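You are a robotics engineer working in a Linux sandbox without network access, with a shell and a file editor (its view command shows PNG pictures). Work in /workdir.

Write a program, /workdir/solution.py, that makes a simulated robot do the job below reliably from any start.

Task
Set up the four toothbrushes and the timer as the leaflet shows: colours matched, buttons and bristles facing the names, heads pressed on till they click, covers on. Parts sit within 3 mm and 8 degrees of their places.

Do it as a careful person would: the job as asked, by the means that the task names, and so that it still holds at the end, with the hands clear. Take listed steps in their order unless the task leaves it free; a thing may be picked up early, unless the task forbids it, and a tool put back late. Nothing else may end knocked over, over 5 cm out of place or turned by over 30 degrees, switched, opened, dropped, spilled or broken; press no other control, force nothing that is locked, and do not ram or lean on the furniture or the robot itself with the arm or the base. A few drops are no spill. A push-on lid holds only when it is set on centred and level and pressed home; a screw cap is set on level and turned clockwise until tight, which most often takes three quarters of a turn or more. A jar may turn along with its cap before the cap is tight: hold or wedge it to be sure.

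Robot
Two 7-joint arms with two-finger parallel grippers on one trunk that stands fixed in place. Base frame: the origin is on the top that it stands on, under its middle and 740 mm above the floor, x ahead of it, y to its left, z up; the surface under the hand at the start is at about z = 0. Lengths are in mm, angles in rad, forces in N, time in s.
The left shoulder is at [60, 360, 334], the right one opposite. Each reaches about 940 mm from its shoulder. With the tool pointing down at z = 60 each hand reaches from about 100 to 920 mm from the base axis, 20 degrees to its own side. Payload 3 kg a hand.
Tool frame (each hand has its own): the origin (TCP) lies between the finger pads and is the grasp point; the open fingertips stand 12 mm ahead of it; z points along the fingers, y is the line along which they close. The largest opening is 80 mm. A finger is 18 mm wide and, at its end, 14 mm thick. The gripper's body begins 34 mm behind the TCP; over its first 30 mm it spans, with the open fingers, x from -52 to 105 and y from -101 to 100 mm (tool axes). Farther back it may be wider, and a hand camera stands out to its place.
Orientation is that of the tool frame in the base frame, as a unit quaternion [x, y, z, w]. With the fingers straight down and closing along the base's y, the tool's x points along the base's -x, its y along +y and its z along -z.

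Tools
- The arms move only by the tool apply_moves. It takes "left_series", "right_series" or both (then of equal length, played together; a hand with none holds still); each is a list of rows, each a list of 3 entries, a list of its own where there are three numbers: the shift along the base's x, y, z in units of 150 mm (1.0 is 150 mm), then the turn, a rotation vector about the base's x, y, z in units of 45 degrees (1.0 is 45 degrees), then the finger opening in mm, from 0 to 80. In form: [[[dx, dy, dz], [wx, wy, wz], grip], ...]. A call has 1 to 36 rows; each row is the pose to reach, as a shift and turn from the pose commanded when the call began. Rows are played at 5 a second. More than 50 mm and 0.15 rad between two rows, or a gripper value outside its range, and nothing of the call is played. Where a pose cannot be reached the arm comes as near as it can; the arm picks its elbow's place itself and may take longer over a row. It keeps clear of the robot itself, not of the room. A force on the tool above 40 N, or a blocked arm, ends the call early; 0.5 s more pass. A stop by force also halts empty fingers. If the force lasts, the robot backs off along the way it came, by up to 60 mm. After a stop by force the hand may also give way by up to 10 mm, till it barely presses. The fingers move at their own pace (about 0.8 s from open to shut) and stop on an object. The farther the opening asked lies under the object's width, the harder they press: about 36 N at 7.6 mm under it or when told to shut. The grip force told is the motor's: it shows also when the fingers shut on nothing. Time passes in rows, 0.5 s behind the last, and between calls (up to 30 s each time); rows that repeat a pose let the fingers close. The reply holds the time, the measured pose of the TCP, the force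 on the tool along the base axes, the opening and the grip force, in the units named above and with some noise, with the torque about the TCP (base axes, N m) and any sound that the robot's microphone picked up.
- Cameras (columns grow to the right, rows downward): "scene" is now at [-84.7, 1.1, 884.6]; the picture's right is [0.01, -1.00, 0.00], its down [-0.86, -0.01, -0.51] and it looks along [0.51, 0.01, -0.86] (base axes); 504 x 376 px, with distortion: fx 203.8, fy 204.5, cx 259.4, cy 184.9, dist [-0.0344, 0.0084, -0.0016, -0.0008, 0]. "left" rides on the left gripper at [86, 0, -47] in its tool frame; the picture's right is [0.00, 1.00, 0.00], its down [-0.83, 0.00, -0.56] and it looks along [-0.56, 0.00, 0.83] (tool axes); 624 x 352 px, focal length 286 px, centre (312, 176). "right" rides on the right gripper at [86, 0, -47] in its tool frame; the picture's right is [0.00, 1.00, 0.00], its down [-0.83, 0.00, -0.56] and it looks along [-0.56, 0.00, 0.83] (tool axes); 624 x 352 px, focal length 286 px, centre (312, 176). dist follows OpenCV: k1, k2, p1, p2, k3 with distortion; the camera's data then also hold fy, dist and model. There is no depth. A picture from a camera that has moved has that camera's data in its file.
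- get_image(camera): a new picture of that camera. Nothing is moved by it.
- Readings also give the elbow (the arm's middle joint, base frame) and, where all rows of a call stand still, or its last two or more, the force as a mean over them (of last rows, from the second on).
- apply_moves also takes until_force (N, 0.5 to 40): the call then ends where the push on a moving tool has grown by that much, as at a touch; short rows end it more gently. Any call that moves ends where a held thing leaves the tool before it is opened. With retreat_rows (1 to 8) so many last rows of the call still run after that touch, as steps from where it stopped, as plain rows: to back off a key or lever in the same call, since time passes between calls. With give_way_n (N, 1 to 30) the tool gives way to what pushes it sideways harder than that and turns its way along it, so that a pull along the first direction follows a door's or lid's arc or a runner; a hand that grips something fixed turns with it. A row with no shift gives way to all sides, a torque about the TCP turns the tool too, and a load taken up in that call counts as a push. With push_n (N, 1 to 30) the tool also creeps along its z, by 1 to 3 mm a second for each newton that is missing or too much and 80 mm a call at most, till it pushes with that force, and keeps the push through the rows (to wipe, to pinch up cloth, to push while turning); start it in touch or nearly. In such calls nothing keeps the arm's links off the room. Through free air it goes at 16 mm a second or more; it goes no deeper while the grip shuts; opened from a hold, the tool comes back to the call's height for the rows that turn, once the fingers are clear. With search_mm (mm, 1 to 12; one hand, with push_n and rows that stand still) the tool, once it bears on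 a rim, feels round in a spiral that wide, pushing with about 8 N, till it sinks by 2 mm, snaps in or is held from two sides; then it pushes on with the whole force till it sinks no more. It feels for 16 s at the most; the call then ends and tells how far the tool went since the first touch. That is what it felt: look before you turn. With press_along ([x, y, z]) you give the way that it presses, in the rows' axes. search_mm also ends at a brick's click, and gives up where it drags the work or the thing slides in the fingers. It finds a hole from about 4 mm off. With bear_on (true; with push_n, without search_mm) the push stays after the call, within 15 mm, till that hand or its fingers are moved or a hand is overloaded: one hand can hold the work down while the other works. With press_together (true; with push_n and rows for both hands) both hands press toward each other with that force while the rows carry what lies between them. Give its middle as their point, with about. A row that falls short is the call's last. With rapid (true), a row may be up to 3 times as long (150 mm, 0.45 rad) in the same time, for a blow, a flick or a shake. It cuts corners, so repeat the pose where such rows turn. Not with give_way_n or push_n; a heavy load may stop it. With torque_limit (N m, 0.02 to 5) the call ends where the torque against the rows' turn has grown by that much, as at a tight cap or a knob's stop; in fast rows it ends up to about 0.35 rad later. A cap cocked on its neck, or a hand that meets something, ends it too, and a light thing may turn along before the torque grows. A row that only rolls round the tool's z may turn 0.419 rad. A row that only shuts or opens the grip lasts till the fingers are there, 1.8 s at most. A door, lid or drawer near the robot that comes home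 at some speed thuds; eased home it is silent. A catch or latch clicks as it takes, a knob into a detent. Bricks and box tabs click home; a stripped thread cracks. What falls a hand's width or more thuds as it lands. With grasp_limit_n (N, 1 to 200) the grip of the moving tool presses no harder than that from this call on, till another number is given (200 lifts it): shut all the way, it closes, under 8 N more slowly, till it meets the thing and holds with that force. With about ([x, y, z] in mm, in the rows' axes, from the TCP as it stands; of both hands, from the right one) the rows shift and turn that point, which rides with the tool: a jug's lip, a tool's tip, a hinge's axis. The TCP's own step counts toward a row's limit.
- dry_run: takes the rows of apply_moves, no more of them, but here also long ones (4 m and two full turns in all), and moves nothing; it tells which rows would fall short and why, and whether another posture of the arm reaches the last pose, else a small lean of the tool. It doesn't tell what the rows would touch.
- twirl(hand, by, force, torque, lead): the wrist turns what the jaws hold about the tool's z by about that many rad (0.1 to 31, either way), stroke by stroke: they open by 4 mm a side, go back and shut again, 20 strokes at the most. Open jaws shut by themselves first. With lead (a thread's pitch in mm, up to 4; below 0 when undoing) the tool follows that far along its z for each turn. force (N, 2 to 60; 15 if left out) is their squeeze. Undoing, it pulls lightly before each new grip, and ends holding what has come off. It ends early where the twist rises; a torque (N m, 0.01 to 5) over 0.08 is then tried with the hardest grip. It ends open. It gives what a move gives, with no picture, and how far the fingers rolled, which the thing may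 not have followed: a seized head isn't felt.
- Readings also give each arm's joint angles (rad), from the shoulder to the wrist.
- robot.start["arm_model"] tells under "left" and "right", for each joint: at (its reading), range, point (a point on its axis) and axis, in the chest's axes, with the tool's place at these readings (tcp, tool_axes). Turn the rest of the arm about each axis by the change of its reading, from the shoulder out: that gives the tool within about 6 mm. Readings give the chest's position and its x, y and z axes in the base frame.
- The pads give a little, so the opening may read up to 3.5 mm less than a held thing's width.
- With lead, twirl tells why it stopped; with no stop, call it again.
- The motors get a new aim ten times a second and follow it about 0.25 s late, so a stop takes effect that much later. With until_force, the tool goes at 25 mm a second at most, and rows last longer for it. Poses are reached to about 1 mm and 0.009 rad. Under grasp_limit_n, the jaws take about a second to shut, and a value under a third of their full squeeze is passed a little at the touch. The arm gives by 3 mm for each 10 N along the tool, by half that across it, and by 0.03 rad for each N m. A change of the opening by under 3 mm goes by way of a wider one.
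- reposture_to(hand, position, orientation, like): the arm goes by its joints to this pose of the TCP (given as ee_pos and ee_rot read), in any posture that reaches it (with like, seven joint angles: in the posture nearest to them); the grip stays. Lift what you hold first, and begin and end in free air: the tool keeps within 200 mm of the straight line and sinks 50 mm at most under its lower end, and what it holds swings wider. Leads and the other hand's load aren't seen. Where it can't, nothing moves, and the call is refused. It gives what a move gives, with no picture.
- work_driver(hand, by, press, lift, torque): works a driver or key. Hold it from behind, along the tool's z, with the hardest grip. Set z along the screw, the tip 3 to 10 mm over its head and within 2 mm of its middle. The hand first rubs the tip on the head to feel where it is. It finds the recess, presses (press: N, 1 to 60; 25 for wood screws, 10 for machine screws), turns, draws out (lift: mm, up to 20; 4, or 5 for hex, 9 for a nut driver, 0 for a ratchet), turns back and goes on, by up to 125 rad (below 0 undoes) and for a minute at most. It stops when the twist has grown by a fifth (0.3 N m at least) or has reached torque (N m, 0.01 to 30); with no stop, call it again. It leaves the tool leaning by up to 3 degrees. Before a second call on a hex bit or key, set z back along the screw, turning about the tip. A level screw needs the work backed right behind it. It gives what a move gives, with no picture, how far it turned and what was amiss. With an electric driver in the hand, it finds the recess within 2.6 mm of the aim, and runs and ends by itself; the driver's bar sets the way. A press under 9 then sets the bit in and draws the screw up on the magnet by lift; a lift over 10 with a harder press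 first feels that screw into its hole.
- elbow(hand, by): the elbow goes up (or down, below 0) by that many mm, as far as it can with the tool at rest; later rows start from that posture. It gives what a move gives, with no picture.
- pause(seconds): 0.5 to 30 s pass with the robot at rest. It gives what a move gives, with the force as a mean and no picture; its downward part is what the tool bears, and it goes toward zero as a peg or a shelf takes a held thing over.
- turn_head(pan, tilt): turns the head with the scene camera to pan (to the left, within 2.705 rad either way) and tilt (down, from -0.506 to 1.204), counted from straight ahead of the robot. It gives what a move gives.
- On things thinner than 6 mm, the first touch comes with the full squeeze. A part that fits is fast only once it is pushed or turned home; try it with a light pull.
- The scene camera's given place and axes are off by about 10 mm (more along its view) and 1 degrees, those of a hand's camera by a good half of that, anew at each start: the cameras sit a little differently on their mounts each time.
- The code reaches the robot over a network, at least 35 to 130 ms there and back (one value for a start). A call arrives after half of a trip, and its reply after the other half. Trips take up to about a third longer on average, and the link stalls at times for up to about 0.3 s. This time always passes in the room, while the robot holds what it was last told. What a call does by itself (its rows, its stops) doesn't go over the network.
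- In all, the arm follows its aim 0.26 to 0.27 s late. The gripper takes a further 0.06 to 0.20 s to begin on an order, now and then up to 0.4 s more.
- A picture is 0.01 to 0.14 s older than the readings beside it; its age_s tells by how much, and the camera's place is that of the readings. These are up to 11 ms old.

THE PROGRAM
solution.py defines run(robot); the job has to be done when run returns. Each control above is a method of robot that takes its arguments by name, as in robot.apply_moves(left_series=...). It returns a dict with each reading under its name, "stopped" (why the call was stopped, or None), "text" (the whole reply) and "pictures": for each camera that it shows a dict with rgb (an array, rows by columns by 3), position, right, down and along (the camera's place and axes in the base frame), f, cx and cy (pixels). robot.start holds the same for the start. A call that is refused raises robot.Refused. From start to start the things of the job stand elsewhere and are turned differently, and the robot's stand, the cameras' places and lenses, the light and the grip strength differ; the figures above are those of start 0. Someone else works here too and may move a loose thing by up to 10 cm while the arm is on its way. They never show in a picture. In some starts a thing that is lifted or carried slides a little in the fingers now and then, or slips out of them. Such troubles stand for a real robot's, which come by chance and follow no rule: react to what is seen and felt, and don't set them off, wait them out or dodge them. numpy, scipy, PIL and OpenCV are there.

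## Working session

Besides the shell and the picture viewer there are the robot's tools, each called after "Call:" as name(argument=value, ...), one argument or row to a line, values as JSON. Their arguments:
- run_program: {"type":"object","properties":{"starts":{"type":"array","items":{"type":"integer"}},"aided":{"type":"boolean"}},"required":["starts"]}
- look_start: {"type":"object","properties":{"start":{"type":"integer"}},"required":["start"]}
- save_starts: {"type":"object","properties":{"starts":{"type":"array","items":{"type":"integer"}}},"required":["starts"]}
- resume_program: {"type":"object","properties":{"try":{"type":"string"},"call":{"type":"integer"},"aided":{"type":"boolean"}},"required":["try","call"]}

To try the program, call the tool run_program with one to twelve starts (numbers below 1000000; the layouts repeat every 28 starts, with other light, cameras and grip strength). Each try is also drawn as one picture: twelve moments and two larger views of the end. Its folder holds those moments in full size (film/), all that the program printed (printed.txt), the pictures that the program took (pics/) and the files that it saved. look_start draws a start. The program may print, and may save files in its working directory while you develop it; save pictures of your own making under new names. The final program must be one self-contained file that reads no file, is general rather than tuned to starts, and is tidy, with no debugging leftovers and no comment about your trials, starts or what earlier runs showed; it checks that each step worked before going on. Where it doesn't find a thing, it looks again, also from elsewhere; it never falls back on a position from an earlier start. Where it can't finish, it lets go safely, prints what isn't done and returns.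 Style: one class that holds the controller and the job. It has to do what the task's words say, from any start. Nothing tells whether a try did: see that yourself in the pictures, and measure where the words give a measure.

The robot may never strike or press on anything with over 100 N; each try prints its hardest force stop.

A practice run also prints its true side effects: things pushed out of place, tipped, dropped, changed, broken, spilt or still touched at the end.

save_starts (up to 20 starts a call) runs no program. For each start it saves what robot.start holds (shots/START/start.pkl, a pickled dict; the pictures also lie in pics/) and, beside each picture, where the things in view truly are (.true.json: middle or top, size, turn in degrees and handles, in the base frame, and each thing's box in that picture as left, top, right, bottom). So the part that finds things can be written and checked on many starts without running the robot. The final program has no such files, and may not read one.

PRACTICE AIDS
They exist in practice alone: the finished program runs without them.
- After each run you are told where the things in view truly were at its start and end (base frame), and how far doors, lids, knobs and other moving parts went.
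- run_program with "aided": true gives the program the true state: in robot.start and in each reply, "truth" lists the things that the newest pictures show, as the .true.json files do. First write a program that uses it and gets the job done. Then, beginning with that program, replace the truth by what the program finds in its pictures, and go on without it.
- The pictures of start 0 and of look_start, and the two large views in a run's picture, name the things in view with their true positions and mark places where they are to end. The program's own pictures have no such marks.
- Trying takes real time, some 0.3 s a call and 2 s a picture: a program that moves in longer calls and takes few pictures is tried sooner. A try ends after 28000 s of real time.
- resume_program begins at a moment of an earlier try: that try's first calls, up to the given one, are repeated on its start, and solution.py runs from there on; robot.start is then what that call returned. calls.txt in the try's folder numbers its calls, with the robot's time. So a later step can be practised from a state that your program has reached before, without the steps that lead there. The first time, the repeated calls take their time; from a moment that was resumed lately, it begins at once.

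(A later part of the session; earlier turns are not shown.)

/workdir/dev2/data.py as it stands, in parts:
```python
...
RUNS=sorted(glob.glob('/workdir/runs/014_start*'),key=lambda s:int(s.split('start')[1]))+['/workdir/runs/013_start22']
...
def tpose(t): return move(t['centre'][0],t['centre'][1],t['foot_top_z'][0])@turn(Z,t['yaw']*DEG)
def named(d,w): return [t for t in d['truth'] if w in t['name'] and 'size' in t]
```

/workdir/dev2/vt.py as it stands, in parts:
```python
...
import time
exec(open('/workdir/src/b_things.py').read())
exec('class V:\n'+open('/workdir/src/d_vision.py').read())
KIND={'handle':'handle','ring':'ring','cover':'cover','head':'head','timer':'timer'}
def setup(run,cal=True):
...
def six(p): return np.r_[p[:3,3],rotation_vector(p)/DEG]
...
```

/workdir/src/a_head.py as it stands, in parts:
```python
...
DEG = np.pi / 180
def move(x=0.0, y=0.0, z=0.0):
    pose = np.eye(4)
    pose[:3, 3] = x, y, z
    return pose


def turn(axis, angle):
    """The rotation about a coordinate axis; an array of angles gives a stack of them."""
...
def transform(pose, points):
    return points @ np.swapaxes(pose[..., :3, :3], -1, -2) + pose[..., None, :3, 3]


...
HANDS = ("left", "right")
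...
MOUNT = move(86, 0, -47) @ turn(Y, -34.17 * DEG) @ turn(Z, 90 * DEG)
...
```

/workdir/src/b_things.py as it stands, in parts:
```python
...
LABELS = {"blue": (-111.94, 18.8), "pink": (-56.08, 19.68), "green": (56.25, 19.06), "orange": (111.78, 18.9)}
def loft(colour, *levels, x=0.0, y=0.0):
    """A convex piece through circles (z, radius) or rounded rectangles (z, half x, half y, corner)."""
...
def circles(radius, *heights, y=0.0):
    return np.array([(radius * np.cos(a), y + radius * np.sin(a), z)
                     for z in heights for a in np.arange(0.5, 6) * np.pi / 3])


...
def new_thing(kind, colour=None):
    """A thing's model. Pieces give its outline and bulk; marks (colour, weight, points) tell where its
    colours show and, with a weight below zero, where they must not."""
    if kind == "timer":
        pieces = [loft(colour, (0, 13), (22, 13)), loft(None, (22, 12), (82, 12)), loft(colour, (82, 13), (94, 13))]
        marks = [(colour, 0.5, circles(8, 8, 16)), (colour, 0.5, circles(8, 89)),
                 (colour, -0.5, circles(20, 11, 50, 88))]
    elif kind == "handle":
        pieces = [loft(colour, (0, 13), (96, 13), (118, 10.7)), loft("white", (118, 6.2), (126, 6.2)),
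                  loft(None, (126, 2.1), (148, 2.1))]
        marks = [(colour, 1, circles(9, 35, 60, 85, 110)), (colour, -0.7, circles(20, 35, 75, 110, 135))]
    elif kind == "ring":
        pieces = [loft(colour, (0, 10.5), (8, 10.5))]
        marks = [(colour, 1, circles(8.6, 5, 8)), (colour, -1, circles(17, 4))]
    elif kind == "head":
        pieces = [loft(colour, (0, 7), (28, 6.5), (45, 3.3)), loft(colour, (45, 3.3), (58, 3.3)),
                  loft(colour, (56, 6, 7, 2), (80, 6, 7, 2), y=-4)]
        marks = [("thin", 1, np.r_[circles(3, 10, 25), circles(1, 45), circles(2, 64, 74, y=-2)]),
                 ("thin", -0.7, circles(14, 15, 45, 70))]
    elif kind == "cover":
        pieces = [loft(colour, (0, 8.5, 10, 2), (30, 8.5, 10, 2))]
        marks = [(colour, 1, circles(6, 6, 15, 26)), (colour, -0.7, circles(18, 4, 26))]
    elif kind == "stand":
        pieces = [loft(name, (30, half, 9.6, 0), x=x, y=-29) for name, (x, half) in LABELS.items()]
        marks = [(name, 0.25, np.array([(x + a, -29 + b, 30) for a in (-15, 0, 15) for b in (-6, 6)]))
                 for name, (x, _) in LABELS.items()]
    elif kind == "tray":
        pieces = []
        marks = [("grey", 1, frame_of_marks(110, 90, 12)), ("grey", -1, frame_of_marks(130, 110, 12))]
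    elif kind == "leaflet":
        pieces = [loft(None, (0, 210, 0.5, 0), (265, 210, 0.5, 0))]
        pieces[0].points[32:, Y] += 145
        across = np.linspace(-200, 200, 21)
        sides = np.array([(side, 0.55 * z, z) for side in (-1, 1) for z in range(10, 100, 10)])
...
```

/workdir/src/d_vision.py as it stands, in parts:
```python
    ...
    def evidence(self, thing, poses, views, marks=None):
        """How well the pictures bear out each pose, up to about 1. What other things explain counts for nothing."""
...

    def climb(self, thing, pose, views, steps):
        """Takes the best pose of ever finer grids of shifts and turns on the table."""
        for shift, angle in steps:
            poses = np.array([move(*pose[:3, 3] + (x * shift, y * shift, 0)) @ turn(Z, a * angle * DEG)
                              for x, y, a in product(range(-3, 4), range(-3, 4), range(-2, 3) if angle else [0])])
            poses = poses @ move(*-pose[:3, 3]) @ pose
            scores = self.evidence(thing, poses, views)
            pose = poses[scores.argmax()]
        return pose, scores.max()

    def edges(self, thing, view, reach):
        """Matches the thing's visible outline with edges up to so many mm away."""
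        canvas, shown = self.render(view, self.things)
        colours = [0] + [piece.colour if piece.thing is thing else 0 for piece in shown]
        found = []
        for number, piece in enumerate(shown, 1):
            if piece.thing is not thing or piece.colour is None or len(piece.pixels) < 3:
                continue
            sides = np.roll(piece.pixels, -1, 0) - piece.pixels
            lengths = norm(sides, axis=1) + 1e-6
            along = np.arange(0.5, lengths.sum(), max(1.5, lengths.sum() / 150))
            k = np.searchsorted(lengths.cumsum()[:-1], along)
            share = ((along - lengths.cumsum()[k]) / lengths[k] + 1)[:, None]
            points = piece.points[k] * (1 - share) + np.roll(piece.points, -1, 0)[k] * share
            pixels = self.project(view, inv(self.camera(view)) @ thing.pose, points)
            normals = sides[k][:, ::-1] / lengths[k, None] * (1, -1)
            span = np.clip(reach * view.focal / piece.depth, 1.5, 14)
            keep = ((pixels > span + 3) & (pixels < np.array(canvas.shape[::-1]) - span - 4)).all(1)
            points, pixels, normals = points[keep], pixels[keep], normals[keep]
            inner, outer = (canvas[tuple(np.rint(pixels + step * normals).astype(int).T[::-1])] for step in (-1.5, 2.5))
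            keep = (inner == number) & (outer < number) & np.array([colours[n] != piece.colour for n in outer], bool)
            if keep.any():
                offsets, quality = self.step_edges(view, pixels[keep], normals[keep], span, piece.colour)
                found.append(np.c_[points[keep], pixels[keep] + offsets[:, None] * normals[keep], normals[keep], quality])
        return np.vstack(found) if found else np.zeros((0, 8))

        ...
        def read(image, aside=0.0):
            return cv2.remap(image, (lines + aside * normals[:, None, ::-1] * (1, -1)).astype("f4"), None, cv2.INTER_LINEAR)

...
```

```bash
cd /workdir; python3 - <<'E'
s=open('src/b_things.py').read()
a=s.index('    if kind == "timer":'); b=s.index('    elif kind == "stand":')
s=s[:a]+'''    if kind == "timer":
        pieces = [loft(colour, (0, 12), (1, 12.8), (22, 12.8)), loft(None, (22, 12), (82, 12)),
                  loft(colour, (82.3, 12.8), (92.5, 12.8), (94, 11.5))]
        marks = [(colour, 0.5, circles(8, 89)), (colour, 0.5, circles(8, 8, 16)),
                 (colour, -0.5, circles(20, 11, 50, 88))]
    elif kind == "handle":
        pieces = [loft(colour, (0, 13), (45, 13), (100, 12.7), (117.6, 10.6)), loft("white", (118, 6.15), (125.5, 6.15)),
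                  loft(None, (126, 2.1), (148, 2.1))]
        marks = [(colour, 1, circles(9, 35, 60, 85, 110)), (colour, -0.7, circles(20, 35, 75, 110, 135))]
    elif kind == "ring":
        pieces = [loft(colour, (0, 10.25), (8, 10.25))]
        marks = [(colour, 1, circles(8.6, 5, 8)), (colour, -1, circles(17, 4))]
    elif kind == "head":
        pieces = [loft(colour, (0, 6.8), (21, 6.75), (34, 4.8), (46, 3.3)), loft(colour, (46, 3.3), (58, 3.3)),
                  loft(colour, (55.5, 4.2, 2.1, 1), (57.5, 5.7, 2.1, 1), (77.7, 5.7, 2.1, 1), (79.7, 4.2, 2.1, 1), y=1.2),
                  loft(colour, (57.5, 4.85, 5, 1), (77.6, 4.85, 5, 1), y=-6)]
        marks = [("thin", 1, np.r_[circles(3, 10, 25), circles(1, 45), circles(2, 64, 74)]),
                 ("thin", -0.7, circles(14, 15, 45, 70))]
    elif kind == "cover":
        pieces = [loft(colour, (0, 8.4, 9.6, 1.4), (28.6, 8.4, 9.6, 1.4), (30, 7.1, 8.3, 1.4))]
        marks = [(colour, 1, circles(6, 10, 20, 28)), (colour, -0.7, circles(18, 4, 26))]
'''+s[b:]
s=s.replace('''                 for name, (x, _) in LABELS.items()]''','''                 for name, (x, _) in sorted(LABELS.items(), key=lambda label: label[0] != "green")]''')
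open('src/b_things.py','w').write(s)
s=open('src/d_vision.py').read()
a=s.index("    def climb("); b=s.index("    def edges(")
s=s[:a]+'''    def best_of(self, thing, poses, views):
        scores = self.evidence(thing, np.array(poses), views)
        return poses[scores.argmax()], scores.max()

    def climb(self, thing, pose, views, steps):
        """Takes the best pose of ever finer grids of shifts (mm) and turns (degrees) on the table."""
        middle = transform(pose, np.vstack([mark[2] for mark in thing.marks])).mean(0)
        for shift, angle in steps:
            pose, score = self.best_of(thing, [
                move(*middle + (x * shift, y * shift, 0)) @ turn(Z, a * angle * DEG) @ move(*-middle) @ pose
                for x, y, a in product(range(-3, 4), range(-3, 4), range(-2, 3) if angle else [0])], views)
        return pose, score

    def sweep(self, thing, views, attitudes, area, step=5):
        """The best pose in an area (low and high corner) for a thing that rests in one of the attitudes."""
        colour, _, points = thing.marks[0]
        middles = transform(attitudes, points.mean(0, keepdims=True))[:, 0]
        width = np.ptp(transform(attitudes[0], points)[:, :2], axis=0).min()
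        spots = np.tile(np.eye(4), (1, 1, 1)).repeat(len(grid := np.mgrid[area[0][X]:area[1][X]:step, area[0][Y]:area[1][Y]:step].reshape(2, -1).T), 0)
        spots[:, :2, 3] = grid
        hints = self.evidence(thing, spots, views, [(colour, 1, circles(min(0.4 * width, 1e3 if thing.kind == "tray" else 7), middles[0, Z]))])
        spots = spots[np.argsort(-hints)[:150 + 600 // len(attitudes)]]
        centred = np.array([move(*-middle[:2]) @ attitude for middle, attitude in zip(middles, attitudes)])
        return self.best_of(thing, (spots[:, None] @ centred).reshape(-1, 4, 4), views)

'''+s[b:]
open('src/d_vision.py','w').write(s)
E
cd dev2; cat > t3.py <<'E'
from vt import *
def yaws(step,span=360): return turn(Z,np.arange(0,span,step)*DEG)
DESK=((60,-700),(680,700))
for run in RUNS[int(sys.argv[1])::2]:
    s=setup(run); cal=s.mounts; T=s.stand.pose; s.mounts={h:MOUNT for h in HANDS}; s.stand.pose=None; t=time.time()
    vs=s.views[:5]+s.views[9:14]
    p,sc=s.sweep(s.stand,vs,yaws(4),((60,-350),(520,350))); p,sc=s.climb(s.stand,p,vs,[(2,1)]); out=['%d stand %.2f %s'%(s.d['n'],sc,six(inv(T)@p)[[0,1,5]].round())]
    s.stand.pose=T
    lf=new_thing('leaflet'); p,sc=s.best_of(lf,[move(x,y)@turn(Z,(a-90)*DEG) for x,y,a in product(range(380,620,7),range(-200,201,20),range(-15,16,3))],vs); p,sc=s.climb(lf,p,vs,[(4,1)])
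    lf.pose=p; s.things.append(lf); tl=named(s.d,'leaflet'); out.append('leaf %.2f %s'%(sc,six(inv(tpose(tl[0]))@p)[[0,1,5]].round() if tl else six(p)[[0,1,5]].round()))
    w=new_thing('wall')
    for a,rng in((0,range(450,800,5)),(180,range(450,800,5)),(-90,range(600,850,5))):
        p,sc=s.best_of(w,[turn(Z,a*DEG)@move({0:380,180:-380,-90:0}[a]+o,d) for d in rng for o in ((0,) if a!=-90 else (-400,400))],vs); out.append('%.2f %s'%(sc,p[:2,3].round()))
    s.mounts=cal; print(*out,'%.1fs'%(time.time()-t)); t=time.time(); out=[]
    for k in range(2):
        tr=new_thing('tray'); p,sc=s.sweep(tr,vs,yaws(6,180),((150,-600),(600,-50)) if k else ((150,50),(600,600)),8); p,sc=s.climb(tr,p,vs,[(3,2),(1,.7)]); out.append('tray %.2f %s'%(sc,six(p)[[0,1,5]].round()))
    print('  ',*out,[(t['centre'][:2],t['yaw']) for t in named(s.d,'tray')],'%.1fs'%(time.time()-t)); t=time.time(); out=[]
    cols=('blue','pink','green','orange')
    for kind,c in [('handle',c) for c in cols]+[('timer','purple')]+[('ring',c) for c in cols]+[('cover','aqua')]*5+[('head','white')]*5:
        th=new_thing(kind,c); p,sc=s.sweep(th,vs,move(z=10 if kind=='ring' else 3)[None],DESK); p,sc=s.climb(th,p,vs,[(1.5,0)])
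        e=min([norm((x.pose-p)[:2,3]) for x in s.true if x.kind==kind and x.colour==c]+[999]); out.append('%s %.2f/%.0f'%(kind[:2],sc,e))
        if e<10 or sc>.4: th.pose=p; s.things.append(th)
    print('  ',*out,'%.1fs'%(time.time()-t))
E
python3 t3.py 0 > /tmp/o0 & python3 t3.py 1 > /tmp/o1; wait; cat /tmp/o0 /tmp/o1
```

```text
1 stand 0.39 [ 5. -0. -2.] leaf 0.79 [ 443. -104.  -92.] 0.29 [380. 575.] 0.71 [ 380. -720.] 0.47 [685. 400.] 3.6s
   tray 0.80 [313. 237.  95.] tray 0.77 [ 323. -393.   85.] [] 1.9s
   ha 0.55/1 ha 0.48/3 ha 0.53/2 ha 0.44/2 ti 0.38/31 ri 0.76/0 ri 0.60/3 ri 0.69/3 ri 0.45/2 co 0.75/2 co 0.72/3 co 0.72/1 co 0.72/2 co 0.21/260 he 0.58/57 he 0.57/2 he 0.50/45 he 0.41/155 he 0.49/179 18.7s
6 stand 0.28 [-216.  -79. -167.] leaf 0.63 [ -1. -87.   0.] 0.76 [380. 630.] 0.61 [ 380. -685.] 0.27 [ 765. -400.] 3.5s
   tray 0.73 [349. 278.  90.] tray 0.82 [ 369. -342.   92.] [([370.0, -343.0], -89.0), ([355.0, 285.0], -90.0)] 1.8s
   ha 0.55/2 ha 0.50/2 ha 0.54/4 ha 0.46/2 ti 0.33/6 ri 0.72/2 ri 0.59/1 ri 0.65/2 ri 0.48/0 co 0.77/1 co 0.72/2 co 0.69/1 co 0.65/2 co 0.38/572 he 0.64/1 he 0.59/3 he 0.46/6 he 0.46/6 he 0.41/186 18.3s
12 stand 0.34 [-4. -8. -1.] leaf 0.72 [ -2. -91.  -0.] 0.74 [380. 685.] 0.30 [ 380. -655.] 0.40 [760. 400.] 3.4s
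   tray 0.69 [347. 341.  95.] tray 0.77 [ 348. -279.   90.] [([352.0, 343.0], -87.0), ([355.0, -285.0], -90.0)] 1.8s
   ha 0.50/2 ha 0.52/5 ha 0.56/2 ha 0.52/3 ti 0.56/5 ri 0.85/2 ri 0.73/1 ri 0.78/1 ri 0.23/1 co 0.74/0 co 0.71/0 co 0.70/2 co 0.65/0 co 0.12/179 he 0.59/1 he 0.49/6 he 0.46/2 he 0.48/600 he 0.44/2 16.8s
19 stand 0.31 [2. 6. 1.] leaf 0.80 [  -0. -100.    1.] 0.37 [380. 570.] 0.71 [ 380. -715.] 0.42 [735. 400.] 3.5s
   tray 0.77 [359. 239.  94.] tray 0.74 [ 362. -379.   90.] [([355.0, -385.0], -90.0), ([363.0, 238.0], -89.0)] 1.7s
   ha 0.49/1 ha 0.48/288 ha 0.53/4 ha 0.42/2 ti 0.45/5 ri 0.83/1 ri 0.67/0 ri 0.77/1 ri 0.46/0 co 0.72/1 co 0.71/2 co 0.69/2 co 0.69/1 co 0.30/210 he 0.66/1 he 0.61/3 he 0.57/4 he 0.55/4 he 0.48/231 19.3s
26 stand 0.30 [-3. -7.  0.] leaf 0.65 [ -4. -88.  -1.] 0.65 [380. 785.] 0.20 [ 380. -505.] 0.67 [730. 400.] 2.2s
   tray 0.72 [373. 448.  93.] tray 0.84 [ 370. -182.   88.] [([367.0, 448.0], -87.0), ([369.0, -180.0], -92.0)] 1.1s
   ha 0.58/5 ha 0.49/5 ha 0.45/4 ha 0.55/2 ti 0.56/4 ri 0.87/2 ri 0.78/1 ri 0.77/1 ri 0.77/1 co 0.74/1 co 0.74/2 co 0.72/2 co 0.75/1 co 0.18/150 he 0.48/595 he 0.45/0 he 0.42/3 he 0.42/518 he 0.41/10 15.4s
22 stand 0.30 [-0.  3.  1.] leaf 0.68 [  -4. -100.    0.] 0.72 [380. 660.] 0.62 [ 380. -620.] 0.56 [685. 400.] 3.1s
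   tray 0.70 [298. 327.  91.] tray 0.81 [ 298. -278.   91.] [([305.0, 335.0], -90.0), ([305.0, -285.0], -90.0)] 1.8s
   ha 0.55/2 ha 0.58/4 ha 0.60/4 ha 0.58/2 ti 0.60/4 ri 0.81/2 ri 0.57/2 ri 0.77/2 ri 0.19/0 co 0.74/1 co 0.69/3 co 0.71/0 co 0.69/2 co 0.18/257 he 0.45/534 he 0.47/3 he 0.44/321 he 0.41/330 he 0.47/392 17.5s
3 stand 0.32 [4. 1. 0.] leaf 0.60 [ -2. -97.   1.] 0.39 [380. 575.] 0.49 [ 380. -720.] 0.40 [ 740. -400.] 3.7s
   tray 0.77 [358. 252.  89.] tray 0.77 [ 356. -378.   89.] [([355.0, -385.0], -90.0), ([357.0, 250.0], -91.0)] 1.8s
   ha 0.47/3 ha 0.47/319 ha 0.53/4 ha 0.42/2 ti 0.50/2 ri 0.83/1 ri 0.64/1 ri 0.74/2 ri 0.47/2 co 0.74/3 co 0.73/1 co 0.70/1 co 0.72/2 co 0.25/438 he 0.66/1 he 0.62/2 he 0.67/0 he 0.45/511 he 0.45/1 19.0s
9 stand 0.42 [-1. -1. -1.] leaf 0.87 [  2. -96.  -0.] 0.33 [380. 575.] 0.78 [ 380. -725.] 0.39 [ 745. -400.] 3.6s
   tray 0.76 [364. 228.  92.] tray 0.78 [ 353. -378.   90.] [([355.0, -385.0], -90.0), ([357.0, 235.0], -88.0)] 1.6s
   ha 0.51/1 ha 0.51/316 ha 0.52/3 ha 0.42/2 ti 0.47/3 ri 0.84/1 ri 0.65/1 ri 0.73/2 ri 0.47/2 co 0.73/4 co 0.72/1 co 0.75/1 co 0.71/3 co 0.25/306 he 0.72/2 he 0.61/2 he 0.67/2 he 0.46/4 he 0.43/643 18.7s
16 stand 0.42 [-3.  1. -1.] leaf 0.84 [506.  36. -89.] 0.82 [380. 675.] 0.53 [ 380. -625.] 0.45 [740. 400.] 3.7s
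   tray 0.68 [353. 335.  82.] tray 0.82 [ 369. -293.   90.] [] 1.8s
   ha 0.55/2 ha 0.53/2 ha 0.58/2 ha 0.52/1 ti 0.55/2 ri 0.85/1 ri 0.65/1 ri 0.79/1 ri 0.22/2 co 0.71/2 co 0.66/0 co 0.71/0 co 0.67/0 co 0.16/376 he 0.53/113 he 0.48/55 he 0.45/2 he 0.45/2 he 0.40/9 15.9s
23 stand 0.38 [-7.  6.  0.] leaf 0.74 [534. 140. -90.] 0.69 [380. 775.] 0.21 [ 380. -525.] 0.57 [740. 400.] 3.4s
   tray 0.67 [362. 431.  90.] tray 0.80 [ 356. -184.   90.] [] 2.1s
   ha 0.61/2 ha 0.50/6 ha 0.46/5 ha 0.54/3 ti 0.65/3 ri 0.91/1 ri 0.83/2 ri 0.82/2 ri 0.78/1 co 0.68/0 co 0.69/2 co 0.69/2 co 0.67/1 co 0.16/417 he 0.51/115 he 0.47/107 he 0.45/582 he 0.45/546 he 0.49/4 18.4s
58 stand 0.52 [-1. -4. -1.] leaf 0.84 [523. -32. -88.] 0.29 [380. 575.] 0.79 [ 380. -730.] 0.36 [ 740. -400.] 2.1s
   tray 0.73 [366. 246.  85.] tray 0.77 [ 362. -378.   90.] [] 1.1s
   ha 0.47/1 ha 0.45/298 ha 0.51/5 ha 0.39/2 ti 0.59/2 ri 0.84/1 ri 0.67/2 ri 0.81/1 ri 0.48/1 co 0.73/2 co 0.68/1 co 0.70/1 co 0.65/2 co 0.17/272 he 0.65/1 he 0.66/2 he 0.54/2 he 0.43/4 he 0.43/561 14.0s
```

```bash
cd /workdir; ls; ls src dev2 runs shots | head -120; wc -l src/* dev2/*.py
```

```text
dev
dev2
pics
runs
shots
solution.py
src
start0
dev2:
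col.py
col2.py
data.py
fake.py
s0.py
shape.py
survey0.py
t1.py
t2.py
t3.py
vt.py

runs:
002_start1
004_start0
005_start0
006_start0
007_start0
008_start0
009_start0
010_start0
011_start0
012_start0
013_start1
013_start22
014_start1
014_start12
014_start16
014_start19
014_start23
014_start26
014_start3
014_start58
014_start6
014_start9

shots:
0
1
10
11
12
13
14
15
16
17
18
19
2
20
21
22
23
24
25
26
27
28
29
3
4
5
56
57
6
7
8
9

src:
a_head.py
b_things.py
d_vision.py
  126 src/a_head.py
  104 src/b_things.py
  190 src/d_vision.py
   13 dev2/col.py
   18 dev2/col2.py
   23 dev2/data.py
   18 dev2/fake.py
   20 dev2/s0.py
   35 dev2/shape.py
  122 dev2/survey0.py
   13 dev2/t1.py
   25 dev2/t2.py
   23 dev2/t3.py
   41 dev2/vt.py
  771 total
```

```bash
cd /workdir; cat src/a_head.py src/b_things.py
```

```text
"""Sets up four toothbrushes and a sand timer in their stand, as the leaflet shows.

Lengths are in mm, forces in N, and poses are 4 x 4 matrices in the base frame. A part's frame has
its origin in the middle of its foot and z along its axis; button, bristles and names face its -y.
"""
from itertools import product
from types import SimpleNamespace as Record

import cv2
import numpy as np
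from numpy.linalg import inv, norm
from scipy.optimize import least_squares
from scipy.spatial.transform import Rotation

X, Y, Z = range(3)
DEG = np.pi / 180


def move(x=0.0, y=0.0, z=0.0):
    pose = np.eye(4)
    pose[:3, 3] = x, y, z
    return pose


def turn(axis, angle):
    """The rotation about a coordinate axis; an array of angles gives a stack of them."""
    pose = np.tile(np.eye(4), np.shape(angle) + (1, 1))
    i, j = (axis + 1) % 3, (axis + 2) % 3
    pose[..., i, i] = pose[..., j, j] = np.cos(angle)
    pose[..., j, i] = np.sin(angle)
    pose[..., i, j] = -np.sin(angle)
    return pose


def twist(six):
    """The pose for a shift and a rotation vector."""
    pose = move(*six[:3])
    pose[:3, :3] = cv2.Rodrigues(np.array(six[3:], float))[0]
    return pose


def rotation_vector(pose):
    return Rotation.from_matrix(pose[..., :3, :3]).as_rotvec()


def transform(pose, points):
    return points @ np.swapaxes(pose[..., :3, :3], -1, -2) + pose[..., None, :3, 3]


def prism(pose, half_x, half_y, bottom, top, corner=0.0):
    """An obstacle: a rectangle with rounded corners, drawn out along the pose's z."""
    return np.r_[inv(pose @ move(z=(bottom + top) / 2))[:3].ravel(),
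                 half_x - corner, half_y - corner, (top - bottom) / 2, corner]


def distances(points, prisms):
    """Signed distances from points (..., 3) to m prisms, as (..., m)."""
    prisms, points = prisms.astype("f4"), points.astype("f4")
    x, y, z = (np.abs(points @ prisms[:, 4 * k:4 * k + 3].T + prisms[:, 4 * k + 3]) - prisms[:, 12 + k]
               for k in range(3))

    def join(a, b):
        return np.sqrt(np.maximum(a, 0) ** 2 + np.maximum(b, 0) ** 2) + np.minimum(np.maximum(a, b), 0)

    return join(join(x, y) - prisms[:, 15], z)


# ---------------------------------------------------------------------------------------- the robot
HANDS = ("left", "right")
SIDE = {"left": 1, "right": -1}
SHOULDER = {hand: np.array([60.0, 360.0 * SIDE[hand], 334.0]) for hand in HANDS}
JOINT_SIGNS = {"left": np.array([-1, 1, -1, 1, -1, 1, -1]), "right": np.ones(7)}
UPPER_ARM, FOREARM, WRIST = np.array([[82.5, 0, 316], [-82.5, 0, 384], [-88, 0, 207]])
JOINT_LOW = np.array([-2.7, -1.6, -2.7, 0.45, -2.7, -0.45, -3.5])
JOINT_HIGH = np.array([2.7, 1.6, 2.7, 2.98, 2.7, 2.4, 1.93])
DOWN = turn(Y, np.pi)
MOUNT = move(86, 0, -47) @ turn(Y, -34.17 * DEG) @ turn(Z, 90 * DEG)
# Spheres (x, y, z, radius) that wrap the links, by the number of the joint that carries them.
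ARM_SPHERES = {
    2: [(30, 0, 250, 75), (82, -50, 316, 70), (82, 50, 316, 70)],
    3: [(-50, 0, 60, 72), (-82, 0, 125, 70), (-82, 0, 195, 72)],
    4: [(0, side * y, z, 62) for side in (-1, 1) for y, z in ((50, -120), (60, -55), (70, 0))],
    5: [(-30, 0, 0, 65), (-88, 0, -15, 60), (-88, 0, 40, 56)],
}
HAND_SPHERES = ([(0, y, -55, 23) for y in np.linspace(-82, 82, 11)]
                + [(0, y, -88, 33) for y in np.linspace(-72, 72, 7)]
                + [(0, -52, -125, 36), (0, 0, -128, 50), (0, 52, -125, 36), (-38, 0, -55, 20), (-38, 0, -72, 20),
                   (50, 0, -78, 25), (92, -12, -64, 28), (92, 12, -64, 28)])
# For a finger, y counts outward from the face of its pad.
FINGER_SPHERES = [(x, 7, z, 6) for x in (-4, 4) for z in (6, -3)] + [(0, 13, -14, 11), (0, 16, -26, 12)]


def link_poses(hand, joints):
    """The poses of an arm's seven links, of which the last is the tool."""
    joints = np.asarray(joints) * JOINT_SIGNS[hand]
    offsets = {3: UPPER_ARM, 4: FOREARM, 6: WRIST}
    pose, poses = move(*SHOULDER[hand]), []
    for k in range(7):
        pose = pose @ move(*offsets.get(k, ())) @ turn(Y if k % 2 else Z, joints[..., k])
        poses.append(pose)
    return poses


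def postures(hand, tool):
    """The joint angles that reach a tool pose, one set for each sampled angle of the last joint."""
    def about(axis, angle):
        return turn(axis, angle)[:, :3, :3]

    sign = JOINT_SIGNS[hand]
    q7 = np.linspace(JOINT_LOW[6], JOINT_HIGH[6], 140) * sign[6]
    wrist = tool[:3, :3] @ about(Z, -q7)
    span = tool[:3, 3] - wrist @ WRIST - SHOULDER[hand]
    bend = ((span ** 2).sum(1) - UPPER_ARM @ UPPER_ARM - FOREARM @ FOREARM) / (2 * norm(UPPER_ARM) * norm(FOREARM))
    q4 = np.arccos(bend.clip(-1, 1)) + np.arctan2(*UPPER_ARM[::2]) - np.arctan2(*FOREARM[::2])
    inner, outer = about(Y, -q4) @ UPPER_ARM + FOREARM, np.einsum("nji,nj->ni", wrist, span)
    roll = -outer[:, Y] / inner[:, X]
    q5 = np.arcsin(roll.clip(-1, 1))
    q6 = np.arctan2(np.cos(q5) * inner[:, X], inner[:, Z]) - np.arctan2(outer[:, X], outer[:, Z])
    q6 = (q6 + 2) % (2 * np.pi) - 2
    upper = wrist @ about(Y, -q6) @ about(Z, -q5) @ about(Y, -q4)
    flip = np.where(upper[:, 2, 0] > 0, -1, 1)
    q1 = np.arctan2(flip * upper[:, 1, 2], flip * upper[:, 0, 2])
    q2 = flip * np.arccos(upper[:, 2, 2].clip(-1, 1))
    q3 = np.arctan2(flip * upper[:, 2, 1], -flip * upper[:, 2, 0])
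    joints = np.stack([q1, q2, q3, q4, q5, q6, q7], 1) * sign
    return joints[(abs(bend) < 1) & (abs(roll) < 1) & ((joints > JOINT_LOW) & (joints < JOINT_HIGH)).all(1)]


# --------------------------------------------------------------------------------------- the things
# A colour is a stretch in the plane of log(red / green) and log(green / blue), and a tolerance.
COLOURS = {
    "blue": ((-0.06, -0.13), (-0.27, -0.33), 0.06),
    "pink": ((0.32, -0.02), (0.52, 0.0), 0.08),
    "green": ((-0.12, 0.27), (-0.30, 0.52), 0.10),
    "orange": ((0.44, 0.36), (0.54, 0.75), 0.06),
    "purple": ((0.26, -0.12), (0.24, -0.36), 0.06),
    "aqua": ((-0.04, 0.07), (-0.12, -0.04), 0.035),
    "grey": ((0.0, -0.02), (0.08, 0.09), 0.04),
    "white": ((-0.03, -0.02), (0.12, 0.15), 0.04),
    "wood": ((0.17, 0.26), (0.29, 0.45), 0.04),
}
WOOD = np.array([0.19, 0.27])
HOLES = {"blue": -112, "pink": -56, "purple": 0, "green": 56, "orange": 112}
LABELS = {"blue": (-111.94, 18.8), "pink": (-56.08, 19.68), "green": (56.25, 19.06), "orange": (111.78, 18.9)}


def loft(colour, *levels, x=0.0, y=0.0):
    """A convex piece through circles (z, radius) or rounded rectangles (z, half x, half y, corner)."""
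    levels = np.array([level if len(level) == 4 else level + level[1:] * 2 for level in levels], float)
    angle = (np.arange(32) + 0.5) * np.pi / 16
    way = np.c_[np.cos(angle), np.sin(angle)]
    points = [np.c_[np.sign(way) * (level[1:3] - level[3]) + way * level[3] + (x, y), np.full(32, level[0])]
              for level in levels]
    return Record(colour=colour, points=np.vstack(points), centre=np.array([x, y, levels[:, 0].mean()]),
                  size=(*levels[:, 1:3].max(0), levels[0, 0], levels[-1, 0], levels[:, 3].max()))


def circles(radius, *heights, y=0.0):
    return np.array([(radius * np.cos(a), y + radius * np.sin(a), z)
                     for z in heights for a in np.arange(0.5, 6) * np.pi / 3])


def frame_of_marks(half_x, half_y, z):
    steps = np.linspace(-0.8, 0.8, 6)
    return np.array([(half_x * a, half_y * b, z) for s in (-1, 1) for t in steps for a, b in ((s, t), (t, s))])


def new_thing(kind, colour=None):
    """A thing's model. Pieces give its outline and bulk; marks (colour, weight, points) tell where its
    colours show and, with a weight below zero, where they must not."""
    if kind == "timer":
        pieces = [loft(colour, (0, 12), (1, 12.8), (22, 12.8)), loft(None, (22, 12), (82, 12)),
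                  loft(colour, (82.3, 12.8), (92.5, 12.8), (94, 11.5))]
        marks = [(colour, 0.5, circles(8, 89)), (colour, 0.5, circles(8, 8, 16)),
                 (colour, -0.5, circles(20, 11, 50, 88))]
    elif kind == "handle":
        pieces = [loft(colour, (0, 13), (45, 13), (100, 12.7), (117.6, 10.6)), loft("white", (118, 6.15), (125.5, 6.15)),
                  loft(None, (126, 2.1), (148, 2.1))]
        marks = [(colour, 1, circles(9, 35, 60, 85, 110)), (colour, -0.7, circles(20, 35, 75, 110, 135))]
    elif kind == "ring":
        pieces = [loft(colour, (0, 10.25), (8, 10.25))]
        marks = [(colour, 1, circles(8.6, 5, 8)), (colour, -1, circles(17, 4))]
    elif kind == "head":
        pieces = [loft(colour, (0, 6.8), (21, 6.75), (34, 4.8), (46, 3.3)), loft(colour, (46, 3.3), (58, 3.3)),
                  loft(colour, (55.5, 4.2, 2.1, 1), (57.5, 5.7, 2.1, 1), (77.7, 5.7, 2.1, 1), (79.7, 4.2, 2.1, 1), y=1.2),
                  loft(colour, (57.5, 4.85, 5, 1), (77.6, 4.85, 5, 1), y=-6)]
        marks = [("thin", 1, np.r_[circles(3, 10, 25), circles(1, 45), circles(2, 64, 74)]),
                 ("thin", -0.7, circles(14, 15, 45, 70))]
    elif kind == "cover":
        pieces = [loft(colour, (0, 8.4, 9.6, 1.4), (28.6, 8.4, 9.6, 1.4), (30, 7.1, 8.3, 1.4))]
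        marks = [(colour, 1, circles(6, 10, 20, 28)), (colour, -0.7, circles(18, 4, 26))]
    elif kind == "stand":
        pieces = [loft(name, (30, half, 9.6, 0), x=x, y=-29) for name, (x, half) in LABELS.items()]
        marks = [(name, 0.25, np.array([(x + a, -29 + b, 30) for a in (-15, 0, 15) for b in (-6, 6)]))
                 for name, (x, _) in sorted(LABELS.items(), key=lambda label: label[0] != "green")]
    elif kind == "tray":
        pieces = []
        marks = [("grey", 1, frame_of_marks(110, 90, 12)), ("grey", -1, frame_of_marks(130, 110, 12))]
    elif kind == "leaflet":
        pieces = [loft(None, (0, 210, 0.5, 0), (265, 210, 0.5, 0))]
        pieces[0].points[32:, Y] += 145
        across = np.linspace(-200, 200, 21)
        sides = np.array([(side, 0.55 * z, z) for side in (-1, 1) for z in range(10, 100, 10)])
        marks = [("grey", 0.5, np.array([(x, 4, 7) for x in across])), ("grey", 0.5, sides * (203, 1, 1)),
                 ("grey", -0.5, np.array([(x, -7, 0) for x in across])), ("grey", -0.5, sides * (217, 1, 1))]
    else:
        pieces = []
        marks = [("wood", side, np.array([(x, -side * y, 0) for x in range(-200, 201, 20) for y in (5, 12, 25)]))
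                 for side in (1, -1)]
    return Record(kind=kind, colour=colour, pieces=pieces, marks=marks, pose=None)


def finger_pieces(opening):
    return [loft(None, (bottom, half_x, half_y, 1), (top, half_x, half_y, 1), y=side * (opening / 2 + y))
            for side in (-1, 1) for bottom, top, half_x, half_y, y in ((-8, 12, 9.5, 7.5, 7), (-34, -6, 12, 13, 15))]


def unlikeness(colour, tone):
    """How far pixels are from a colour, in units of its tolerance."""
    start, end, tolerance = COLOURS[colour]
    way, offset = np.subtract(end, start, dtype="f4"), tone[..., :2] - np.array(start, "f4")
    offset -= (offset @ way / (way @ way)).clip(0, 1)[..., None] * way
    return np.sqrt(offset[..., 0] ** 2 + offset[..., 1] ** 2) / tolerance


def likeness(colour, tone):
    """How well pixels match a colour, from 0 to 1; "thin" is white that stands out from its ground."""
    if colour == "thin":
        return likeness("white", tone) * (tone[..., 2] / 0.15 - 0.4).clip(0, 1)
    return np.exp(-0.5 * unlikeness(colour, tone) ** 2)
```

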